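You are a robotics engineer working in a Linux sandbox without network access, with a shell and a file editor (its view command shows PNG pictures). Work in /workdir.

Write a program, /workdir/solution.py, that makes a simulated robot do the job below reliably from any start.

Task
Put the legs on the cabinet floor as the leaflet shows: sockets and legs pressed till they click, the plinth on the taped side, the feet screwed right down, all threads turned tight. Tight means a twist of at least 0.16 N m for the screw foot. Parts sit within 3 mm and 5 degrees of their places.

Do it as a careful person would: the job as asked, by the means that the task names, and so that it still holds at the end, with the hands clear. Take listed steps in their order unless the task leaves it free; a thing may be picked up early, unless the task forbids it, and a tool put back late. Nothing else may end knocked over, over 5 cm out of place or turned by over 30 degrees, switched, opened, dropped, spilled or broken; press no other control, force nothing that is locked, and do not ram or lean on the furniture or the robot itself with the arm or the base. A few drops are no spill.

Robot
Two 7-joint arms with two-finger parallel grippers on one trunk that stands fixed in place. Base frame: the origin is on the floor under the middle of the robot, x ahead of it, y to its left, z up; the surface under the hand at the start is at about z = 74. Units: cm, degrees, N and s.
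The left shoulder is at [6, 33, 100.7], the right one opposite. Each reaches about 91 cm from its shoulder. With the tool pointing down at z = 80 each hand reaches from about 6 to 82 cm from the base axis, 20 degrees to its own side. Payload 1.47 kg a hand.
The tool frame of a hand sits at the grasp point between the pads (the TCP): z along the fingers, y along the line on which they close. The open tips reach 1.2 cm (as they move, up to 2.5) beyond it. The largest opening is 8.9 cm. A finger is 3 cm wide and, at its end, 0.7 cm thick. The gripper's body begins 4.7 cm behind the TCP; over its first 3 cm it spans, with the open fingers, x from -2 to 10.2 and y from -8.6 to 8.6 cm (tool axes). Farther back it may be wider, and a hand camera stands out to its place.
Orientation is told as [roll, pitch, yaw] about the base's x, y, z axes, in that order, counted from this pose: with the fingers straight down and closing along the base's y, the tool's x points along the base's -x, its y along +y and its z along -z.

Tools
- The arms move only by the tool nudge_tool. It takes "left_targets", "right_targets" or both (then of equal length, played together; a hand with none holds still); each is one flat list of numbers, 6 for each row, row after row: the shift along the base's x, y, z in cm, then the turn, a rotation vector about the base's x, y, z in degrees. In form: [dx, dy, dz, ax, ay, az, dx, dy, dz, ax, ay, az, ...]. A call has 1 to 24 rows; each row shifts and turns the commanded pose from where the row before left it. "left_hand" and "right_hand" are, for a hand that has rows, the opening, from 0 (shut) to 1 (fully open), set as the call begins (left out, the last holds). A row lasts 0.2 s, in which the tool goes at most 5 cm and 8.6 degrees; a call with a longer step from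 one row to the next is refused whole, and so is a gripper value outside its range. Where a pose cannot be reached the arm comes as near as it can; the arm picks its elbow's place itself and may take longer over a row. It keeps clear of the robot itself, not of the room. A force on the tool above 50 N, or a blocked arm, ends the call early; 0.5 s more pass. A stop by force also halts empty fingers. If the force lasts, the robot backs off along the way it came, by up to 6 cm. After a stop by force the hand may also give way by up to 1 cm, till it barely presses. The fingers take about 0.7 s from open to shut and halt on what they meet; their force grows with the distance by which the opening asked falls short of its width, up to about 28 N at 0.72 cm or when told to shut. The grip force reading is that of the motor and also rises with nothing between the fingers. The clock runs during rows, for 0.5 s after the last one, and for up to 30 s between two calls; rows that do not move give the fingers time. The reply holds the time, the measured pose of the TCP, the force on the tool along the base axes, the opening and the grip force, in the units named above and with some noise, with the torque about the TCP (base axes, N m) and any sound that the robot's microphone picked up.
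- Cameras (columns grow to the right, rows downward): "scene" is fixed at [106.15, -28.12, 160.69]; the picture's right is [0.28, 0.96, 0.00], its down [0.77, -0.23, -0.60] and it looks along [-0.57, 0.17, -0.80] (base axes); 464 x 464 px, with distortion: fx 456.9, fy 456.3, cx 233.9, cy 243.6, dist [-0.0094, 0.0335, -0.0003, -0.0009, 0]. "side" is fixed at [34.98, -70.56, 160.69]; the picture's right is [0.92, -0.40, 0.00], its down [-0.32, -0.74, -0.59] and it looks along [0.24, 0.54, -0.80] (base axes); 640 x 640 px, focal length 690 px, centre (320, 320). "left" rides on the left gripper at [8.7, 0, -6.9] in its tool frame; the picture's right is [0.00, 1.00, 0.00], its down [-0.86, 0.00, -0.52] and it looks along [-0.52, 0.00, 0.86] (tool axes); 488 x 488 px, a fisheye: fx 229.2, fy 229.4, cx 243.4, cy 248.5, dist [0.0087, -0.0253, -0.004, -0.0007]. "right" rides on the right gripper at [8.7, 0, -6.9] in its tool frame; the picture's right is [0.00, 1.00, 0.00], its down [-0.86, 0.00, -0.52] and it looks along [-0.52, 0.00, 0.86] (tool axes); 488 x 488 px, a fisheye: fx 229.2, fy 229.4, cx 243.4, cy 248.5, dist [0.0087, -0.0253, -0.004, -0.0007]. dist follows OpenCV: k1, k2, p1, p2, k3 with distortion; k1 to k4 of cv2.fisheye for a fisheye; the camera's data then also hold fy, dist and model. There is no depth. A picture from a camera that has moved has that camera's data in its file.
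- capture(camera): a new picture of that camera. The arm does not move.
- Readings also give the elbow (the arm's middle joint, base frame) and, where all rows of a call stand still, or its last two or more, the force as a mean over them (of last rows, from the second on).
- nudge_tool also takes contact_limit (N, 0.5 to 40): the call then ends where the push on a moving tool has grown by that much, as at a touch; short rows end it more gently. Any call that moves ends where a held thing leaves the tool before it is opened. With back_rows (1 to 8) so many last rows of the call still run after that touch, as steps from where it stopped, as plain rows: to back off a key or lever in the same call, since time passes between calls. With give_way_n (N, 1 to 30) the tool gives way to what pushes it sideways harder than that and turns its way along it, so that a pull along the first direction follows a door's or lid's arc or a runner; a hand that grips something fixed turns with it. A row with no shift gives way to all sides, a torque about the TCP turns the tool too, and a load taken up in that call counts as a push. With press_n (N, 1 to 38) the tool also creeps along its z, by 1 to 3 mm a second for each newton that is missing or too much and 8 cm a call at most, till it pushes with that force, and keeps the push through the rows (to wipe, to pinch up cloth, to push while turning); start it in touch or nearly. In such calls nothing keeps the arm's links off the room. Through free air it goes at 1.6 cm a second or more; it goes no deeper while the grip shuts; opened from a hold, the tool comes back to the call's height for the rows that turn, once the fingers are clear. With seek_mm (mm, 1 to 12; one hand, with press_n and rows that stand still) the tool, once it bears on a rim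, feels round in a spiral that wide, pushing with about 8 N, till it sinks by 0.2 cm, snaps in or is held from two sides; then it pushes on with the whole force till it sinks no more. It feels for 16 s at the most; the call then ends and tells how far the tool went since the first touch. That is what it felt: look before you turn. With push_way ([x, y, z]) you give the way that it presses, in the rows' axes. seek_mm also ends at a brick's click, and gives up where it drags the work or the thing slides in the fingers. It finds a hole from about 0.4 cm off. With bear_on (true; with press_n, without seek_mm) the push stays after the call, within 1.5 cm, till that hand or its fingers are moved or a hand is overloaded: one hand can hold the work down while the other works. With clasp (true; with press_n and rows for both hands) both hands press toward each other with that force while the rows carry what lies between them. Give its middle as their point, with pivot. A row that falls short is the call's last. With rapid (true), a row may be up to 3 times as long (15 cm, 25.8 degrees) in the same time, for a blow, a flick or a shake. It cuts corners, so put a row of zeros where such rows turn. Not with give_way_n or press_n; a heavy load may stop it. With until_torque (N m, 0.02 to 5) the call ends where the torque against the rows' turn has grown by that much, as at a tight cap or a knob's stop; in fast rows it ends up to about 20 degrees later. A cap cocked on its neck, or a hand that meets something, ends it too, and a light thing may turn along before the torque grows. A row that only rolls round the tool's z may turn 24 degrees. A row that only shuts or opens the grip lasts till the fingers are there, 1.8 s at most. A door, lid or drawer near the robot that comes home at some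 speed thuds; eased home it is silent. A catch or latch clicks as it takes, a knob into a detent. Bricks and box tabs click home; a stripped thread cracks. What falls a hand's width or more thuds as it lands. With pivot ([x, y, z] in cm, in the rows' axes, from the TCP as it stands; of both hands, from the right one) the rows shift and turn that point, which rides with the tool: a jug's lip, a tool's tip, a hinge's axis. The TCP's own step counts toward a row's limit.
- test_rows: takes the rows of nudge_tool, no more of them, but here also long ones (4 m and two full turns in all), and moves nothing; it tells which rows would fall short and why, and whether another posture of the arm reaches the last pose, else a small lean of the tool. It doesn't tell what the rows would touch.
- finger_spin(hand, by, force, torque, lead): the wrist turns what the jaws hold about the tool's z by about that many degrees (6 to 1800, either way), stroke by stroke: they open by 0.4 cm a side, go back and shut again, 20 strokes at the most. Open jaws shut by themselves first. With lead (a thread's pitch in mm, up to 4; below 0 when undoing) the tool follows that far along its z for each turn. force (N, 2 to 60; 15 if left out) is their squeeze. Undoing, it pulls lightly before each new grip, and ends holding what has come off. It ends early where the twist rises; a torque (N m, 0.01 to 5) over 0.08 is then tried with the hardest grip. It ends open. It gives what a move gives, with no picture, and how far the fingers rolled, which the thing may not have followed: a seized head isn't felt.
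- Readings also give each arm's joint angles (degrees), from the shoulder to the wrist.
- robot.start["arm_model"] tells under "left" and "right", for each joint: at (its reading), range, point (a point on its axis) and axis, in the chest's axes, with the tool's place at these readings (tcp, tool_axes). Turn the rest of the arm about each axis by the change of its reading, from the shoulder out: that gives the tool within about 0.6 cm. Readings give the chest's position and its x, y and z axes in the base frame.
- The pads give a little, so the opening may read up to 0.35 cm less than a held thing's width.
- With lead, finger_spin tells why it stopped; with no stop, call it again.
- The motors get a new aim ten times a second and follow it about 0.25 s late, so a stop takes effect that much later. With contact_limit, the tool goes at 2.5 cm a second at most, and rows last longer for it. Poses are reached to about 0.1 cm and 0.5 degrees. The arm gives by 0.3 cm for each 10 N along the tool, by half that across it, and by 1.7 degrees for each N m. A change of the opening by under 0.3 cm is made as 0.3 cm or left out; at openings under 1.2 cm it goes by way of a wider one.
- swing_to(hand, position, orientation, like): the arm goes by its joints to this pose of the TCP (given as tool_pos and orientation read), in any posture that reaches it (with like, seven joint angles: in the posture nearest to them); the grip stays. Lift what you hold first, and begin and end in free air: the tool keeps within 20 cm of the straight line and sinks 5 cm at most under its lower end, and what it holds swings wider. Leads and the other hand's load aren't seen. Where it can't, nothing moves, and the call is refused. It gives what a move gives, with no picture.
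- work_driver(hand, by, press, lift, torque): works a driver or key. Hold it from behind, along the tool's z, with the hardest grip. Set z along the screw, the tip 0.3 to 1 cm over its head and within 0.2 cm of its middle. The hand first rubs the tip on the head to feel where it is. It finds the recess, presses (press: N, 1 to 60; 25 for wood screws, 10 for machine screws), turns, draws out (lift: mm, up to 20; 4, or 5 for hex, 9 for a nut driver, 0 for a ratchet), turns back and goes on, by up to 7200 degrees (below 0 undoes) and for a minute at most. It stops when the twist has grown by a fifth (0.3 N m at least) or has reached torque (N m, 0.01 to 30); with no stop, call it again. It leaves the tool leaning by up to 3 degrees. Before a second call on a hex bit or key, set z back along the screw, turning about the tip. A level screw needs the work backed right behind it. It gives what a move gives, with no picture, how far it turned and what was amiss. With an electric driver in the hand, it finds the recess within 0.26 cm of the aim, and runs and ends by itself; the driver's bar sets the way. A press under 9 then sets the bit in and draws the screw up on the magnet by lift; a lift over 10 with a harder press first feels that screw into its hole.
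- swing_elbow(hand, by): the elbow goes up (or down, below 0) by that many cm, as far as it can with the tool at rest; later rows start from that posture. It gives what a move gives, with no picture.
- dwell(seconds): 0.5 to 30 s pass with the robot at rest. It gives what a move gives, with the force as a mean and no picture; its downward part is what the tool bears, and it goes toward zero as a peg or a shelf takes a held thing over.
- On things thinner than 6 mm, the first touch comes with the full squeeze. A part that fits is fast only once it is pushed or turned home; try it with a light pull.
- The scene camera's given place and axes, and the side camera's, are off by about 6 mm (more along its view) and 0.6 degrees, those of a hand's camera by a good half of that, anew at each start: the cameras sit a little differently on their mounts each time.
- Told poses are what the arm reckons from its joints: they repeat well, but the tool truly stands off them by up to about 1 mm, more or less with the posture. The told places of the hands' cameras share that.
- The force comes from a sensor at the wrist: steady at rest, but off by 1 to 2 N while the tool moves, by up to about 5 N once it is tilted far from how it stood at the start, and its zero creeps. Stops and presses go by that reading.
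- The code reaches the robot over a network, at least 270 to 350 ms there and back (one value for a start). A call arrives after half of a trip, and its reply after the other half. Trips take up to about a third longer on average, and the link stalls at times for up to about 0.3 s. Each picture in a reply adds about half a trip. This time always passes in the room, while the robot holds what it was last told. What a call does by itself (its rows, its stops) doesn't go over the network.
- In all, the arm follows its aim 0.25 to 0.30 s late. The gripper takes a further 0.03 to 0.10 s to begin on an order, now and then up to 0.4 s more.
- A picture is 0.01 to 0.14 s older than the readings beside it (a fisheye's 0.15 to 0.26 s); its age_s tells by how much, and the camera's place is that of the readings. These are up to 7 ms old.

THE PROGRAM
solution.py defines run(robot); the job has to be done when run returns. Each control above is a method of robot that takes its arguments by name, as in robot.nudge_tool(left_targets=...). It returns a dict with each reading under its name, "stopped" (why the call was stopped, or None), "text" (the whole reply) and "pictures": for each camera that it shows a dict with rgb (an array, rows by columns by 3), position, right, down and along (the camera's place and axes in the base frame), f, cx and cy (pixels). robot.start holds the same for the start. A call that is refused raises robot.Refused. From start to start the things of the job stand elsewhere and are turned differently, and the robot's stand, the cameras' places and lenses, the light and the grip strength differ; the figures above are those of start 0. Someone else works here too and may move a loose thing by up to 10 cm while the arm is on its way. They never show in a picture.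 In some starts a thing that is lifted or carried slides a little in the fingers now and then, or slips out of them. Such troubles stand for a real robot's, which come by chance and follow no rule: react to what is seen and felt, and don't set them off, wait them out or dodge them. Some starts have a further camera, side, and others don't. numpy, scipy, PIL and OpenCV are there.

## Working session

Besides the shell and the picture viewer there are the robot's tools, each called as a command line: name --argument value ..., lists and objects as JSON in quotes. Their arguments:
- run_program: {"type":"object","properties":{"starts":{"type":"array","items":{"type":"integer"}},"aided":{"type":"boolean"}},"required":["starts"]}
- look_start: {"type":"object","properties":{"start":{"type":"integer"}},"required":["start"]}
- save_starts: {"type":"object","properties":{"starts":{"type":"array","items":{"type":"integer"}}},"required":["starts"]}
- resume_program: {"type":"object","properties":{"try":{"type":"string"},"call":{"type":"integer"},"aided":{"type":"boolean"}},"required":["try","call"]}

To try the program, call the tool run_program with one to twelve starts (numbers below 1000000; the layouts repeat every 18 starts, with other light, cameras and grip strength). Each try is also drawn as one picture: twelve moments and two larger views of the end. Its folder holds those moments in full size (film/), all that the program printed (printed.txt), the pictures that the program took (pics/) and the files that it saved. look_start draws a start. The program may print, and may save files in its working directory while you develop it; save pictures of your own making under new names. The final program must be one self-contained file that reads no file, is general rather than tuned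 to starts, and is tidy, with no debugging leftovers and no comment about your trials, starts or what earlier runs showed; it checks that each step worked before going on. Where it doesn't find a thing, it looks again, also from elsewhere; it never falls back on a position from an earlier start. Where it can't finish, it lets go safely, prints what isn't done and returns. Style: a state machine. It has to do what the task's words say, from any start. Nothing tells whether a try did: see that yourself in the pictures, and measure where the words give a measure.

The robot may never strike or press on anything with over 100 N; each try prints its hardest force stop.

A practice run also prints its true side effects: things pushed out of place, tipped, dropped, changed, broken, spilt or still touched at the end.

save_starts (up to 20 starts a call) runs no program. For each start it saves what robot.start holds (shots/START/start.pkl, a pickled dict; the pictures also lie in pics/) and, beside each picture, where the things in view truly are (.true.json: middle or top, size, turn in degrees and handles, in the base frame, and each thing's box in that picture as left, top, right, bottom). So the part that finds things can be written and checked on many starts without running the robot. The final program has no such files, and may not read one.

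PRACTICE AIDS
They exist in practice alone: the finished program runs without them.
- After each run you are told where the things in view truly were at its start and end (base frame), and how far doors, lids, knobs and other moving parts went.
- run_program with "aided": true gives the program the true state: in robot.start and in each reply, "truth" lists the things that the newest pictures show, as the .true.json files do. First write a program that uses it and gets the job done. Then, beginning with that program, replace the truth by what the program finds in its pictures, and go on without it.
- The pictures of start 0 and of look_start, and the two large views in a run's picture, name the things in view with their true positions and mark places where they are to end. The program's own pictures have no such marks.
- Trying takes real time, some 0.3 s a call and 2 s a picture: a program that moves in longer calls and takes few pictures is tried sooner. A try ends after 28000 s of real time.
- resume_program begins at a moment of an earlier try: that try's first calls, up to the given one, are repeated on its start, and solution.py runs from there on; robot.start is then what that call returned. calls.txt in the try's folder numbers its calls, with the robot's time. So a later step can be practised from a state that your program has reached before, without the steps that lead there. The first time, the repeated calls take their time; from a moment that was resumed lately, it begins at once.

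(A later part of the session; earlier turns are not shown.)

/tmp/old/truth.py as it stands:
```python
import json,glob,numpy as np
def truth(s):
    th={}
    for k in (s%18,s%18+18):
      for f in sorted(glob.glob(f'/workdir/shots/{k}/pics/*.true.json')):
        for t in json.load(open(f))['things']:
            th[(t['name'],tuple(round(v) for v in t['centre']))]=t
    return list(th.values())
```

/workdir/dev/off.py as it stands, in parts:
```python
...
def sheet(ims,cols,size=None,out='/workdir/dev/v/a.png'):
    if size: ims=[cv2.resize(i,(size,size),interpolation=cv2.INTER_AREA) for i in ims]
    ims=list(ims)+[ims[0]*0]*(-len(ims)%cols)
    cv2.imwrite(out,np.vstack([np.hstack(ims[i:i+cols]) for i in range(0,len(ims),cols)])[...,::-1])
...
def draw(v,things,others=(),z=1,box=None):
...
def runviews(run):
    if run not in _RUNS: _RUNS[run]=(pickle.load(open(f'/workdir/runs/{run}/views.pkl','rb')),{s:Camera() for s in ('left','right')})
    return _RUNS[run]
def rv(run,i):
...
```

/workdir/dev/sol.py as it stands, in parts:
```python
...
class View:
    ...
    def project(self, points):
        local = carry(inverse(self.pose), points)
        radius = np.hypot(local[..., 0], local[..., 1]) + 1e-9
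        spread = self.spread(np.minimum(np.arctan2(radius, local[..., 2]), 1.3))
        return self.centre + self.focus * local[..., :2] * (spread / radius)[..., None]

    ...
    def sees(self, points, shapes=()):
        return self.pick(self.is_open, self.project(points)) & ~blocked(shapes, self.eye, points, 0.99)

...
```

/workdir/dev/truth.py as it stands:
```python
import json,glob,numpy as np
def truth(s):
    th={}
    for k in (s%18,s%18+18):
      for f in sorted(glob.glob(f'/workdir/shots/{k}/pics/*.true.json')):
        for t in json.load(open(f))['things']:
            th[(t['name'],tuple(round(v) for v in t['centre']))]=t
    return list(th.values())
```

```bash
cd /workdir/dev; cat v/x30c.txt; cat off.py; cat src/40_finding.py
```

```text
15 [('leg', '(69.70 19.03 75.43 yaw -60.1 tilt 90.0)')]
    l-L c6 l15>15 r-47>-12; l1R c10 l48>42 r123>-1 (33s)
    l-L c6 l15>15 r-46>-12; l1R c10 l48>42 r123>-1 (34s)
    l-L c6 l15>15 r-46>-12; l1R c10 l48>42 r123>-1 (33s)
    l-L c6 l15>15 r-46>-12; l1R c10 l48>42 r123>-1 (29s)
6 [('leg', '(74.13 8.19 75.43 yaw 83.7 tilt 90.0)')]
    l-L c3 l10>0 r11>82; l1R c10 l48>42 r-94>4; stroke300 l0 (40s)
    l-L c3 l10>0 r12>82; l1R c10 l48>42 r-94>4; stroke300 l0 (57s)
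    l-L c3 l10>0 r10>82; l1R c10 l48>42 r-94>4; stroke300 l0 (25s)
    l-L c3 l10>0 r10>82; l1R c10 l48>42 r-94>4; stroke300 l0 (25s)
7 [('leg', '(72.45 9.29 75.43 yaw -9.2 tilt 90.0)')]
    l-L c4 l15>15 r10>-31; l1R c10 l48>42 r110>5; stroke300 l0; stroke300 l0 (25s)
    l-L c4 l15>15 r10>-31; l1R c10 l48>42 r110>5; stroke300 l0; stroke300 l0 (24s)
    l-L c4 l15>15 r12>-31; l1R c10 l48>42 r110>5; stroke300 l0; stroke300 l0 (24s)
    l-L c4 l15>15 r10>-31; l1R c10 l48>42 r110>5; stroke300 l0; stroke300 l0 (46s)
8 [('leg', '(76.93 15.87 75.43 yaw -165.7 tilt 90.0)')]
    l0R c12 l40>50 r-27>1; stroke300 l10; stroke300 l0 (22s)
    l0R c12 l40>50 r-26>1; stroke300 l10; stroke300 l0 (15s)
    l0R c12 l40>50 r-27>1; stroke300 l10; stroke300 l0 (15s)
    l0R c12 l40>50 r-25>1; stroke300 l10; stroke300 l0 (15s)
14 [('leg', '(92.81 18.09 75.43 yaw 165.9 tilt 90.0)')]
import sys,glob,pickle,numpy as np,cv2
sys.path.insert(0,'/workdir/dev')
from sol import *
import sol
from truth import truth
class FakeArm0:
    def __init__(s,side): s.side=side; s.mount=np.eye(4); s.gains=np.ones(3)/140
def sets():
    return sorted((int(f.split('start')[1].split('/')[0]),f) for f in glob.glob('/workdir/runs/00[89]_start*/views.pkl'))
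def views_of(f):
    L=pickle.load(open(f,'rb')); arms={s:Camera() for s in ('left','right')}
    V=[]
    for v in L:
        scr=[s.at(v['tool']) for s in finger_shapes(v['width'])+PALM]+[s.at(v['other']) for s in finger_shapes(8.9)+PALM+WRIST]
        w=View(v['pic'],arms[v['side']],scr); w.side=v["side"]; w.tag=v['tag']; w.tool=v['tool']; V.append(w)
    return V,arms
def sheet(ims,cols,size=None,out='/workdir/dev/v/a.png'):
    if size: ims=[cv2.resize(i,(size,size),interpolation=cv2.INTER_AREA) for i in ims]
    ims=list(ims)+[ims[0]*0]*(-len(ims)%cols)
    cv2.imwrite(out,np.vstack([np.hstack(ims[i:i+cols]) for i in range(0,len(ims),cols)])[...,::-1])
def true_panel(s):
    t=[t for t in truth(s) if 'panel' in t['name']][0]
    return flat_pose(t['centre'][0],t['centre'][1],75.8,t['yaw']*DEG)
def draw(v,things,others=(),z=1,box=None):
    im=(255*np.clip(v.rgb/2.0,0,1)**0.7).astype(np.uint8)
    im=cv2.resize(im,None,fx=z,fy=z,interpolation=cv2.INTER_CUBIC)
    for t in things:
        oth=[s for o in things if o is not t for s in o.shapes]+list(others)
        for m in matches_of([t],[v],oth,0.2):
            ok=m.weights*(np.abs(m.misses())<1.2)>0.5
            for p,k in zip(m.pixels(),ok): cv2.circle(im,tuple(int(round(x*16)) for x in (p+0.5)*z-0.5),16 if z>1 else 10,(0,255,0) if k else (255,0,0),-1,cv2.LINE_AA,4)
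    return im
def pr(p): return '(%.2f %.2f %.2f yaw %.1f tilt %.1f)'%(*p[:3,3],yaw_of(p)/DEG,np.linalg.norm(tilt_of(p[:3,2]))/DEG)
KINDS={k.name:k for k in (PANEL,SOCKET,LEG,FOOT,PLINTH,LEAFLET,BOARD)}
def loaded(s):
    V,cams=views_of(dict(sets())[s]); m,th=pickle.load(open('/workdir/dev/v/found.pkl','rb'))[s]
    for c,x in zip(cams.values(),m): c.mount=x
    return V,[Thing(KINDS[n],p) for n,p in th]
def true_parts(s):
    out=[]
    for t in truth(s):
        n=t['name'].split()[-1]
        if n in('socket','leg','foot') and t['tilt']==0:
            k=KINDS[n]; z={'socket':76.4,'leg':75.4,'foot':round(t['centre'][2]-1.6,1)}[n]
            out.append(Thing(k,flat_pose(*t['centre'][:2],z,t['yaw']*DEG)))
    return out
_RUNS={}
def runviews(run):
    if run not in _RUNS: _RUNS[run]=(pickle.load(open(f'/workdir/runs/{run}/views.pkl','rb')),{s:Camera() for s in ('left','right')})
    return _RUNS[run]
def rv(run,i):
    L,cams=runviews(run); v=L[i]; cam=cams[v['side']]
    def mk(v):
        cam.mount=v['mount']
        scr=[s.at(v['tool']) for s in finger_shapes(v['width'])+PALM]+[s.at(v['other']) for s in finger_shapes(8.9)+PALM+WRIST]
        return View(v['pic'],cam,scr)
    if cam.gains is None: mk([u for u in L if u['side']==v['side']][0])
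    w=mk(v); w.d=v; w.things=[Thing(KINDS[n],p) for n,p in v['things']]; w.part=w.things[v['part']] if v['part'] is not None else None
    if v['held'] is not None: w.part.pose=v['tool']@v['held']
    return w
def crop(v,im,pt,half,z):
    c=(v.project(np.array([pt]))[0]*z).astype(int); im=np.pad(im,((half,half),(half,half),(0,0)))
    c=np.clip(c,0,im.shape[0]-2*half-1)
    return im[c[1]:c[1]+2*half,c[0]:c[0]+2*half].copy()
def dim_mask(v,im):
    m=cv2.resize(v.is_open.astype(np.uint8),im.shape[1::-1],interpolation=cv2.INTER_NEAREST)
    e=cv2.morphologyEx(m,cv2.MORPH_GRADIENT,np.ones((2,2),np.uint8))>0; im[e]=(255,255,0); return im
# --------------------------------------------------------------------------
# Finding the things
# --------------------------------------------------------------------------

CELL = 0.5
AREA_X, AREA_Y = np.arange(26, 112, CELL), np.arange(-80, 70, CELL)
ON_SURFACE, ANYHOW = (1.5, 1.5, 0, 0, 0, 0.2), (1.5, 1.5, 1.0, 0.3, 0.3, 0.3)


def peaks(scores, floor, spacing):
    """The indices of a map's local maxima, best first."""
    found = np.argwhere((scores == ndimage.maximum_filter(scores, round(2 * spacing / CELL) + 1)) & (scores > floor))
    kept = []
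    for index in sorted(map(tuple, found), key=lambda index: -scores[index]):
        if all(math.dist(index, other) * CELL > spacing for other in kept):
            kept.append(index)
    return kept


def panel_places(views, floor):
    """For each white square of the panel's size with wood round it, the four poses that the panel may have there."""
    white = mean_over(views, [view.whiteness for view in views], flat_grid(AREA_X, AREA_Y, PANEL_TOP))
    offsets = flat_grid(*[np.arange(-23, 23.1, CELL)] * 2, 0)
    yaws, scores = np.arange(0, 90, 4) * DEG, []
    for yaw in yaws:
        outside = np.abs(offsets @ turn(Z * yaw)).max(axis=-1) - 13.75
        inner, outer = np.abs(outside + 1.5) < 1.25, np.abs(outside - 1.5) < 1.25
        kernel = inner / inner.sum() - outer / outer.sum() + 0.5 * (outside < 0) / (outside < 0).sum()
        scores.append(cv2.filter2D(white, -1, kernel, borderType=cv2.BORDER_CONSTANT))
    return [[flat_pose(AREA_X[i], AREA_Y[j], PANEL_TOP, yaws[np.argmax(np.array(scores)[:, i, j])] + quarter * 90 * DEG)
             for quarter in range(4)] for i, j in peaks(np.max(scores, axis=0), floor, 6)[:3]]


def find_panel(views):
    """The panel, turned as its blue tape tells."""
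    tape = flat_grid(np.linspace(-0.45, 0.45, 15) * TAPE_SIZE[0], np.linspace(-0.4, 0.4, 7) * TAPE_SIZE[1], 0)
    blues, found = [ramp(view.warmth, -0.3, -0.5) for view in views], []
    for poses in panel_places(views, 0.9):
        blue = [mean_over(views, blues, carry(pose, tape + (*TAPE_MIDDLE, 0))).mean() for pose in poses]
        if max(blue) > 0.06:
            panel = Thing(PANEL, poses[np.argmax(blue)])
            found.append((fit([panel], views, [], ON_SURFACE, 1.2), panel))
    return best_of(found, 0.45)


def masks_of(views, shapes):
    return [view.is_open & view.shows_none_of([shape.grown(0.3) for shape in shapes]) for view in views]


def find_leaflet(views, panel):
    """The leaflet: a pale sheet whose lower edge ends on both sides, with wood before it."""
    white = mean_over(views, [view.whiteness for view in views], flat_grid(AREA_X, AREA_Y, TABLE_TOP),
                      masks_of(views, panel.shapes))
    offsets = flat_grid(*[np.arange(-27, 27.1, CELL)] * 2, 0)
    yaws, scores = np.arange(-60, 61, 3) * DEG, []
    for yaw in yaws:
        behind, aside = np.moveaxis(offsets @ turn(Z * yaw), -1, 0)[:2]
        sheet, before = [(np.abs(behind - middle) < 1.5) & (np.abs(aside) < 20) for middle in (2, -2)]
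        ends = (np.abs(behind - 1) < 1) & (np.abs(np.abs(aside) - 24) < 2)
        kernel = sheet / sheet.sum() - 0.5 * before / before.sum() - 0.5 * ends / ends.sum()
        scores.append(cv2.filter2D(white, -1, kernel, borderType=cv2.BORDER_CONSTANT))
    found = []
    for i, j in peaks(np.max(scores, axis=0), 0.9, 8)[:3]:
        yaw = yaws[np.argmax([score[i, j] for score in scores])]
        leaflet = Thing(LEAFLET, flat_pose(AREA_X[i], AREA_Y[j], TABLE_TOP, yaw))
        found.append((fit([leaflet], views, panel.shapes, ON_SURFACE, 2.0), leaflet))
    return best_of(found, 0.2)


def best_of(found, floor):
    score, thing = max(found, key=lambda entry: entry[0], default=(0, None))
    return thing if score > floor else None


def plinths_by_rings(views, others, heights, tilts, slack):
    """Plinths fitted to the pairs of orange rings at these heights, from these tilts, each with its agreement."""
    oranges = [ramp(view.warmth, 0.65, 0.85) for view in views]
    radius = np.linalg.norm(flat_grid(*[np.arange(-3, 3.1, CELL)] * 2, 0), axis=-1)
    kernel = (np.abs(radius - 1.75) < 0.4) * 1.0
    scores = np.array([cv2.filter2D(mean_over(views, oranges, flat_grid(AREA_X, AREA_Y, z)), -1, kernel / kernel.sum())
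                       for z in heights])
    rings = [np.array((AREA_X[i], AREA_Y[j], heights[np.argmax(scores[:, i, j])]))
             for i, j in peaks(scores.max(axis=0), 0.1, 5)[:4]]
    found = []
    for (one, other), tilt in itertools.product(itertools.permutations(rings, 2), tilts):
        if abs(math.dist(one, other) - math.dist(*SITES[:2])) < 2.5:
            along = unit(other - one)
            across = unit(np.cross(Z, along))
            axes = np.array([along, across, np.cross(along, across)]).T @ turn(X * tilt * DEG)
            plinth = Thing(PLINTH, pose_of((one + other) / 2, axes) @ pose_of((0, -RING_OFFSET, -RING_BOTTOM)))
            found.append((fit([plinth], views, others, slack, 1.5), plinth))
    return found


def find_plinth(views, others):
    """The plinth: standing or, where that fits badly, tipped."""
    found = plinths_by_rings(views, others, [BOARD_TOP + RING_BOTTOM], [0], (1.5, 1.5, 0.7, 0, 0, 0.2))
    if not best_of(found, 0.7):
        tipped = plinths_by_rings(views, others, TABLE_TOP + np.arange(1.0, 13), range(-60, 41, 25), ANYHOW)
        found += [(score - 0.05, plinth) for score, plinth in tipped]
    return best_of(found, 0.45)


@dataclass(eq=False)
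class Rest:
    """A way for a part to rest on a level surface at the origin, with the yaws that look different."""
    kind: Kind
    pose: np.ndarray
    yaws: np.ndarray
    in_slot: bool = False

    @cached_property
    def probes(self):
        """For each yaw, points within the part and points in the air round it."""
        shapes = Thing(self.kind, self.pose).shapes
        inner = skin([shape.grown(-min(0.35, shape.half.min())) for shape in shapes[:2]], 1.1)
        outer = skin([shape.grown(1.1) for shape in shapes[:2]], 1.4)
        outer = outer[(clearance(shapes, outer[:, None]) > 0.9) & (outer[:, 2] > 0.4)]
        turns = np.array([flat_pose(0, 0, 0, yaw) for yaw in self.yaws])
        return carry_all(turns, inner[inner[:, 2] > 0]), carry_all(turns, outer)


@dataclass(eq=False)
class Guess:
    """A part that may be resting on a floor, with how well it fills the grey space and agrees with the edges."""
    filling: float
    rest: Rest
    floor: float
    part: Thing
    agreement: float = 0.0

    def fit(self, views, others, slack, doubt=0.0):
        others = others + [Shape((0, -200, 0), (200, 200, self.floor))]
        self.agreement = fit([self.part], views, others, slack, 0.7) - doubt
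        if self.part.kind is LEG and abs(self.part.pose[2, 2]) < 0.9 and self.agreement > 0.2:
            settle_ends(self.part, views, others)
            self.agreement = fit([self.part], views, others, slack, 0.3) - doubt


def resting(kind, tilt, turns=1, roll=0):
    part = Thing(kind, pose_of(axes=turn(Y * tilt * DEG) @ turn(Z * roll * DEG)))
    lowest = skin(part.shapes, 0.3)[:, 2].min()
    return Rest(kind, shifted(part.pose, -np.r_[part.middle[:2], lowest]), np.arange(turns) * 15 * DEG)


STOP_RESTS = {SOCKET: [resting(SOCKET, 24, 24, 90)], LEG: [resting(LEG, 0), resting(LEG, 90, 12)],
              FOOT: [resting(FOOT, 50, 24)], PLINTH: [resting(PLINTH, 0, 24)]}
RESTS = ([Rest(kind, pose_of(-Z * SLOT_DEPTHS[kind]), np.zeros(1), True) for kind in (SOCKET, LEG, FOOT)]
         + [resting(SOCKET, 0), resting(SOCKET, 110, 24), resting(SOCKET, 180), resting(FOOT, 0), resting(FOOT, 180)]
         + STOP_RESTS[SOCKET] + STOP_RESTS[LEG] + STOP_RESTS[FOOT])
LEANING = [resting(kind, tilt, 24, 90 * (kind is SOCKET)) for kind, tilts in (
    (SOCKET, (45, 70, 145)), (LEG, (20, 45, 70)), (FOOT, (22, 90, 120, 150))) for tilt in tilts]


def nearest_views(views, point, count):
    seeing = [view for view in views if view.sees(point[None])[0]]
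    return sorted(seeing, key=lambda view: math.dist(view.eye, point))[:count]


def guesses_at(spot, grey_at, rests, floors):
    """For each rest and floor, the part near a spot that best fills the space that is grey in all views."""
    across, heights = np.arange(-7.5, 7.6, CELL), np.arange(TABLE_TOP, TABLE_TOP + 12.5, CELL)
    cells = np.stack([flat_grid(spot[0] + across, spot[1] + across, z) for z in heights], axis=2)
    solid = grey_at(cells) ** 3
    shifts = flat_grid(*[np.arange(-2, 2.1, CELL)] * 2, 0).reshape(-1, 3)

    def filled(points, floor):
        index = ((points[:, None] + shifts[:, None] + (*spot, floor) - cells[0, 0, 0]) / CELL).round().astype(int)
        return solid[tuple(np.moveaxis(index.clip(0, np.array(solid.shape) - 1), -1, 0))].mean(axis=-1)

    guesses = []
    for rest, floor in itertools.product(rests, floors):
        if floor == BOARD_TOP or not rest.in_slot:
            scores = filled(rest.probes[0], floor) - filled(rest.probes[1], floor) + 0.1 * rest.in_slot
            yaw, shift = np.unravel_index(np.argmax(scores), scores.shape)
            pose = flat_pose(*(shifts[shift] + (*spot, floor)), rest.yaws[yaw]) @ rest.pose
            guesses.append(Guess(scores.max(), rest, floor, Thing(rest.kind, pose)))
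    return sorted(guesses, key=lambda guess: -guess.filling)


def likeliest(guesses, count):
    """Up to so many of each kind, of the guesses that fill the grey space well."""
    good = [guess for guess in guesses if guess.filling > max(0.35, guesses[0].filling - 0.25)]
    return [guess for kind in (SOCKET, LEG, FOOT) for guess in [one for one in good if one.part.kind is kind][:count]]


def part_at(spot, grey_at, floors, kinds, views, others):
    """The part that best explains a grey spot: at rest on one of the floors or, where that fits badly, leaning."""
    rests, leaning = ([rest for rest in choice if rest.kind in kinds] for choice in (RESTS, LEANING))
    found = likeliest(guesses_at(spot, grey_at, rests, floors), 3)
    for guess in found:
        guess.fit(views, others, ON_SURFACE if abs(guess.part.pose[2, 2]) < 0.99 else ON_SURFACE[:5] + (0,))
    if found and max(guess.agreement for guess in found) < 0.88:
        guesses = guesses_at(spot, grey_at, rests + leaning, TABLE_TOP + np.arange(7.0))
        firsts = {guess.rest: guess for guess in reversed(guesses)}.values()
        for guess in likeliest([guess for guess in guesses if guess in firsts], 6):
            guess.fit(views, others, ANYHOW, 0.12)
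            found.append(guess)
    best = best_of([(guess.filling + guess.agreement, guess) for guess in found], 0.95)
    return best and best.part


def groove_darkness(leg, views, others):
    """How much darker the leg is where its groove should be than beside that."""
    darker = []
    for view in views:
        rim = ring(24) * LEG_RADIUS
        facing = (rim * unit(carry(inverse(leg.pose), view.eye) - Z * GROOVE_HEIGHT)).sum(axis=1) > 0.5 * LEG_RADIUS
        bands = carry(leg.pose, rim[facing] + (GROOVE_HEIGHT + np.arange(-0.8, 0.81, 0.1))[:, None, None] * Z)
        shown = view.sees(bands[8], others)
        if shown.sum() > 2:
            light = view.read("light", view.project(bands[:, shown])).mean(axis=1)
            darker.append(1 - light[5:12].min() / np.median(light))
    return np.mean(darker) if darker else 0.0


def settle_ends(leg, views, others):
    """Turns a lying leg's pose end for end if the groove is at the other end."""
    other = Thing(LEG, turned(leg.pose, leg.pose[:3, 1] * math.pi, leg.middle))
    if groove_darkness(other, views, others) > groove_darkness(leg, views, others):
        leg.pose = other.pose


def settle_faces(foot, views, others):
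    """Turns a foot's pose over if the plain face of its disc is taken to be up and is not, or the other way round."""
    up, disc = foot.pose[:3, 2] * np.sign(foot.pose[2, 2]), np.concatenate([ring(12) * size for size in (0.4, 0.9, 1.4)])
    face, gradients = foot.middle + 0.7 * up + disc @ foot.pose[:3, :3].T, disc + Z
    lights = [np.log(view.read("light", view.project(face)) + 0.2) for view in views
              if unit(view.eye - foot.middle) @ up > 0.5 and view.sees(face, others).all()]
    blotches = [np.std(light - gradients @ np.linalg.pinv(gradients) @ light) for light in lights]
    if blotches and (np.median(blotches) < 0.11) != (foot.pose[2, 2] > 0):
        foot.pose = turned(foot.pose, foot.pose[:3, 1] * math.pi, foot.middle)
        fit([foot], views, others, ANYHOW, 0.7)


def settle_pegs(socket, views, before):
    """Turns a socket that stands on its pegs by its ribs, starting from the turn of the nearest socket known before."""
    known = min((part for part in before if part.kind is SOCKET), default=socket,
                key=lambda part: math.dist(part.middle, socket.middle))
    socket.pose = flat_pose(*socket.pose[:3, 3], yaw_of(known.pose))
    align_by_ribs(socket, views, 44)


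def align_by_ribs(socket, views, span):
    """Turns a socket about its axis, by span degrees at most, to where its ribs show as bright streaks."""
    turns = np.array([flat_pose(0, 0, 0, angle * DEG) for angle in range(360)])
    points = carry(socket.pose, carry_all(turns, np.linspace(*RIB_CREST, 6)))
    streaks = np.zeros(360)
    for view in views:
        light = np.log(view.read("light", view.project(points)) + 0.1)
        ridge = light - np.maximum(np.roll(light, 7, axis=0), np.roll(light, -7, axis=0))
        streaks += np.maximum((ridge * ~blocked(socket.shapes[:1], view.eye, points, 0.99)).mean(axis=1), 0)
    streaks = ndimage.gaussian_filter1d(streaks.reshape(4, 90).sum(axis=0), 1.5, mode="wrap")[45 - span:46 + span]
    if streaks.max() > 0.1:
        socket.pose = socket.pose @ flat_pose(0, 0, 0, (np.argmax(streaks) - span) * DEG)


def fit_in_hand(part, tool, view, others, has_touched):
    """Fits a held part to the view.  It may have slid down; a touch may have pushed it up or swivelled it."""
    steady, loose = (0.12, 0.12, 0.1, 0, 0.005, 0), (0.4, 0.12, 0.4, 0, 0.15, 0)
    trials = [(0, steady, 0.3, 0)] + [(drop, steady, 0.3, 0.12) for drop in (0.45, 0.85, 1.25)]
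    trials += [(drop, loose, 1.0, 0.1) for drop in ((0,) if part.kind is PLINTH else (0, -0.7))] * has_touched
    found = []
    for drop, slack, reach, doubt in trials:
        trial = Thing(part.kind, shifted(part.pose, -Z * drop))
        found.append((fit([trial], [view], others, slack, reach, tool[:3, :3]) - doubt, trial))
    part.pose = best_of(found, -1).pose
    if part.kind is SOCKET:
        align_by_ribs(part, [view], 12)


def find_parts(views, panel, known, kinds):
    """The loose sockets, legs and feet that the views show, apart from the known things."""
    masks = masks_of(views, shapes_of(thing for thing in known if thing.kind not in (PANEL, BOARD)))
    greys = [view.greyness(panel) for view in views]

    def grey_at(points):
        return mean_over(views, greys, points, masks, 0.05)

    layers = [flat_grid(AREA_X, AREA_Y, TABLE_TOP + height) for height in (1.4, 3.2, 5.0)]
    grey = np.max([ndimage.gaussian_filter(grey_at(layer), 1.5) for layer in layers], axis=0)
    wood = mean_over(views, [ramp(view.whiteness, 0, -0.5) for view in views], layers[0], masks)
    off_panel = panel.shapes[0].distance(flat_grid(AREA_X, AREA_Y, PANEL_TOP))
    on_table = (ndimage.uniform_filter(wood, 25) > 0.3) | (off_panel < 1)
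    parts = []
    for i, j in peaks(ndimage.gaussian_filter(grey, 1) * on_table, 0.55, 2.0)[:60]:
        if clearance(shapes_of(parts), np.array([layer[i, j] for layer in layers])) < 1:
            continue
        floors = [PANEL_TOP] * int(off_panel[i, j] < 1) + [TABLE_TOP, BOARD_TOP] * int(off_panel[i, j] > 0.01)
        near = nearest_views(views, layers[1][i, j], 6)
        part = part_at((AREA_X[i], AREA_Y[j]), grey_at, floors, kinds, near, shapes_of(known + parts))
        if part and clearance(shapes_of(parts), part.middle[None]) > 0.8:
            parts.append(part)
    for part in parts:
        near, others = nearest_views(views, part.middle, 6), shapes_of(one for one in known + parts if one is not part)
        if part.kind is LEG and abs(part.pose[2, 2]) < 0.9:
            settle_ends(part, near, others)
        elif part.kind is FOOT and abs(part.pose[2, 2]) > 0.4:
            settle_faces(part, near, others)
    return parts


def is_in_slot(part):
    return part.pose[2, 2] > 0.99 and abs(part.pose[2, 3] + SLOT_DEPTHS[part.kind] - BOARD_TOP) < 0.3


def find_board(slots, parts, before):
    """The board's pose that puts most of these parts into slots and, of such, lies nearest to its pose before."""
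    pairs = [(np.array((x, y, 0.0)), np.r_[part.pose[:2, 3], BOARD_TOP])
             for kind, x, y in slots for part in parts if part.kind is kind and is_in_slot(part)]
    if not pairs:
        return before
    own, seen = map(np.array, zip(*pairs))

    def laid(chosen):
        spokes, rays = own[chosen] - own[chosen].mean(axis=0), seen[chosen] - seen[chosen].mean(axis=0)
        yaw = math.atan2(np.cross(spokes, rays)[:, 2].sum(), (spokes * rays).sum())
        axes = before.pose[:3, :3] if before and len(spokes) == 1 else turn(Z * yaw)
        return pose_of(seen[chosen].mean(axis=0) - axes @ own[chosen].mean(axis=0), axes)

    found = []
    for chosen in itertools.combinations_with_replacement(range(len(pairs)), 2):
        fitting = np.linalg.norm(carry(laid(sorted(set(chosen))), own) - seen, axis=1) < 0.7
        if fitting[list(chosen)].all():
            pose = laid(fitting)
            shift = gap(pose, before.pose) + 10 * np.linalg.norm(turn_between(pose, before.pose)) if before else 0
            found.append((fitting.sum() - shift / 100, Thing(BOARD, pose)))
    return best_of(found, 0.5)
```

```bash
cd /workdir/dev; cat > x31.py <<'E'
from off import *
run='020_start15'; L,c=runviews(run); pt=np.array((34.25,-68.02,75.5)); ims=[]
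for i,d in enumerate(L):
    if d['tag']=='survey' and d['side']=='right':
        v=rv(run,i); im=draw(v,[])
        p=v.project(pt[None])[0]; print(i,p.round(),v.sees(pt[None]))
        cv2.circle(im,tuple(int(x) for x in p),14,(255,0,0),1); ims.append(im)
sheet(ims,4,400)
E
python3 x31.py
```

```text
24 [109. 371.] [False]
25 [424. 405.] [False]
26 [291. -21.] [False]
27 [153.  28.] [False]
28 [439. 123.] [ True]
29 [229. 345.] [ True]
30 [168. 302.] [ True]
```

View /workdir/dev/v/a.png

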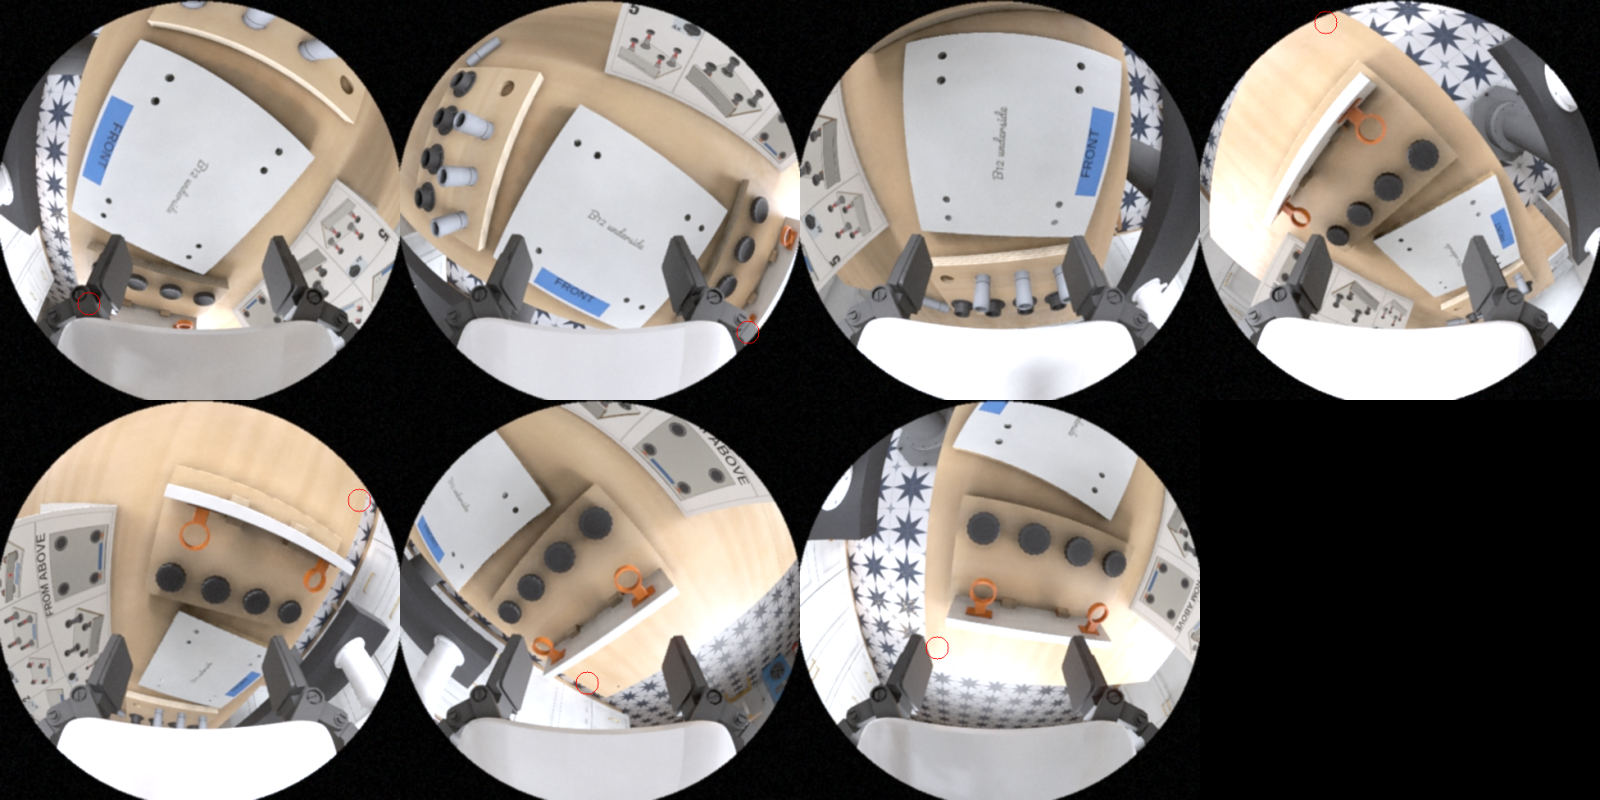

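```bash
cd /workdir/dev; awk 'length>120{print FILENAME":"FNR": "length": "$0}' src/*.py; cat ed.py; cat v/x30c.txt | tail -12
```

```text
src/20_models.py:36: 122:     return [Edge(rim * radius + Z * (height + 0.08 * side), np.cross(Z, rim) * -side, np.tile(Z * side, (count, 1)), look)
src/20_models.py:42: 126:     for out, half, span in ((X, length / 2, width), (Y, width / 2, length), (-X, length / 2, width), (-Y, width / 2, length)):
src/30_camera.py:207: 121:         usable = (step >= before) & (step > after) & (np.abs(offsets) <= spans) & view.pick(view.is_open, lines[:, 3:-3])
src/40_finding.py:226: 121:     up, disc = foot.pose[:3, 2] * np.sign(foot.pose[2, 2]), np.concatenate([ring(12) * size for size in (0.4, 0.9, 1.4)])
src/50_arms.py:112: 121:         if math.dist(self.aim[:3, 3], self.pose[:3, 3]) > 0.2 or np.linalg.norm(turn_between(self.aim, self.pose)) > DEG:
src/60_planning.py:38: 122:     """A grasp with this point of the part between the pads, that deep behind their tips and that far off their middle."""
src/60_planning.py:82: 122:     FOOT: [side_grasp(4.76, 1.6, lean, lowest, cost=0.3 * lowest) for lean in LEANS + (50, -50) for lowest in (1.2, 1.95)]
src/60_planning.py:222: 129:             if max(crowding(lowering, grasp, obstacles + part.shapes).max(), crowding(pushing, grasp, obstacles).max()) < np.inf:
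src/60_planning.py:242: 123:         return [self.foot.pose @ flat_pose(0, 0, -sink * part ** 0.5, -self.angle - (end - self.angle) * part) @ self.start
src/70_bench.py:131: 128:         if fit([part], views, shapes_of(self.apart_from(part)) + [TABLE], slack, 0.7) > enough and gap(before, part.pose) < 0.8:
src/70_bench.py:170: 127:                  for rest, spot in itertools.product(rests, spots) for yaw in range(0, 360, 20 if len(rest.yaws) > 1 else 360)]
src/80_job.py:116: 128:         middle = (self.bench.panel.pose[:2, 3] if middle is None else middle) + 3 * np.sin(self.setbacks * np.array((2.4, 1.3)))
src/80_job.py:171: 121:         self.move = bench.next_move(self.arms, kind, self.failures) or bench.freeing_move(self.arms, kind, self.failures)
src/80_job.py:221: 122:         """Sets the held part down: a socket on the panel, anything else where it was taken; failing that, where it is."""
src/80_job.py:338: 128:         """Lowers the plinth lightly at small offsets round the one where it sank most, until both rings pass the legs' tops."""
src/80_job.py:463: 124:         arm.follow([arm.aim] * 2 + turning.arc(0, (20 if is_upright else 8) * DEG), turning.grasp.opening, rapid=is_upright)
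def sub(f,a,b):
    import glob
    f=glob.glob(f'/workdir/dev/src/{f}*.py')[0] if not f.endswith('.py') else f
    s=open(f).read(); assert s.count(a)==1,(f,a[:60],s.count(a)); open(f,'w').write(s.replace(a,b))
def between(f,a,z,b):
    """replace from the start of a up to (not including) z"""
    import glob
    f=glob.glob(f'/workdir/dev/src/{f}*.py')[0] if not f.endswith('.py') else f
    s=open(f).read(); assert s.count(a)==1,(f,a[:60],s.count(a)); i=s.index(a); j=s.index(z,i+1) if z else len(s); open(f,'w').write(s[:i]+b+s[j:])
    l-L c4 l15>15 r10>-31; l1R c10 l48>42 r110>5; stroke300 l0; stroke300 l0 (25s)
    l-L c4 l15>15 r10>-31; l1R c10 l48>42 r110>5; stroke300 l0; stroke300 l0 (24s)
    l-L c4 l15>15 r12>-31; l1R c10 l48>42 r110>5; stroke300 l0; stroke300 l0 (24s)
    l-L c4 l15>15 r10>-31; l1R c10 l48>42 r110>5; stroke300 l0; stroke300 l0 (46s)
8 [('leg', '(76.93 15.87 75.43 yaw -165.7 tilt 90.0)')]
    l0R c12 l40>50 r-27>1; stroke300 l10; stroke300 l0 (22s)
    l0R c12 l40>50 r-26>1; stroke300 l10; stroke300 l0 (15s)
    l0R c12 l40>50 r-27>1; stroke300 l10; stroke300 l0 (15s)
    l0R c12 l40>50 r-25>1; stroke300 l10; stroke300 l0 (15s)
14 [('leg', '(92.81 18.09 75.43 yaw 165.9 tilt 90.0)')]
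    s3R c7 l30>30 r45>83; l2L c14 l40>50 r-5>-115; f2L c4 l25>25 r2>0; stroke120 l35; stroke130 l25; stroke300 l0 (15s)
    s3R c7 l30>30 r45>83; l2L c14 l40>50 r-5>-115; f2L c4 l25>25 r2>0; stroke120 l35; stroke130 l25; stroke300 l0 (14s)
```

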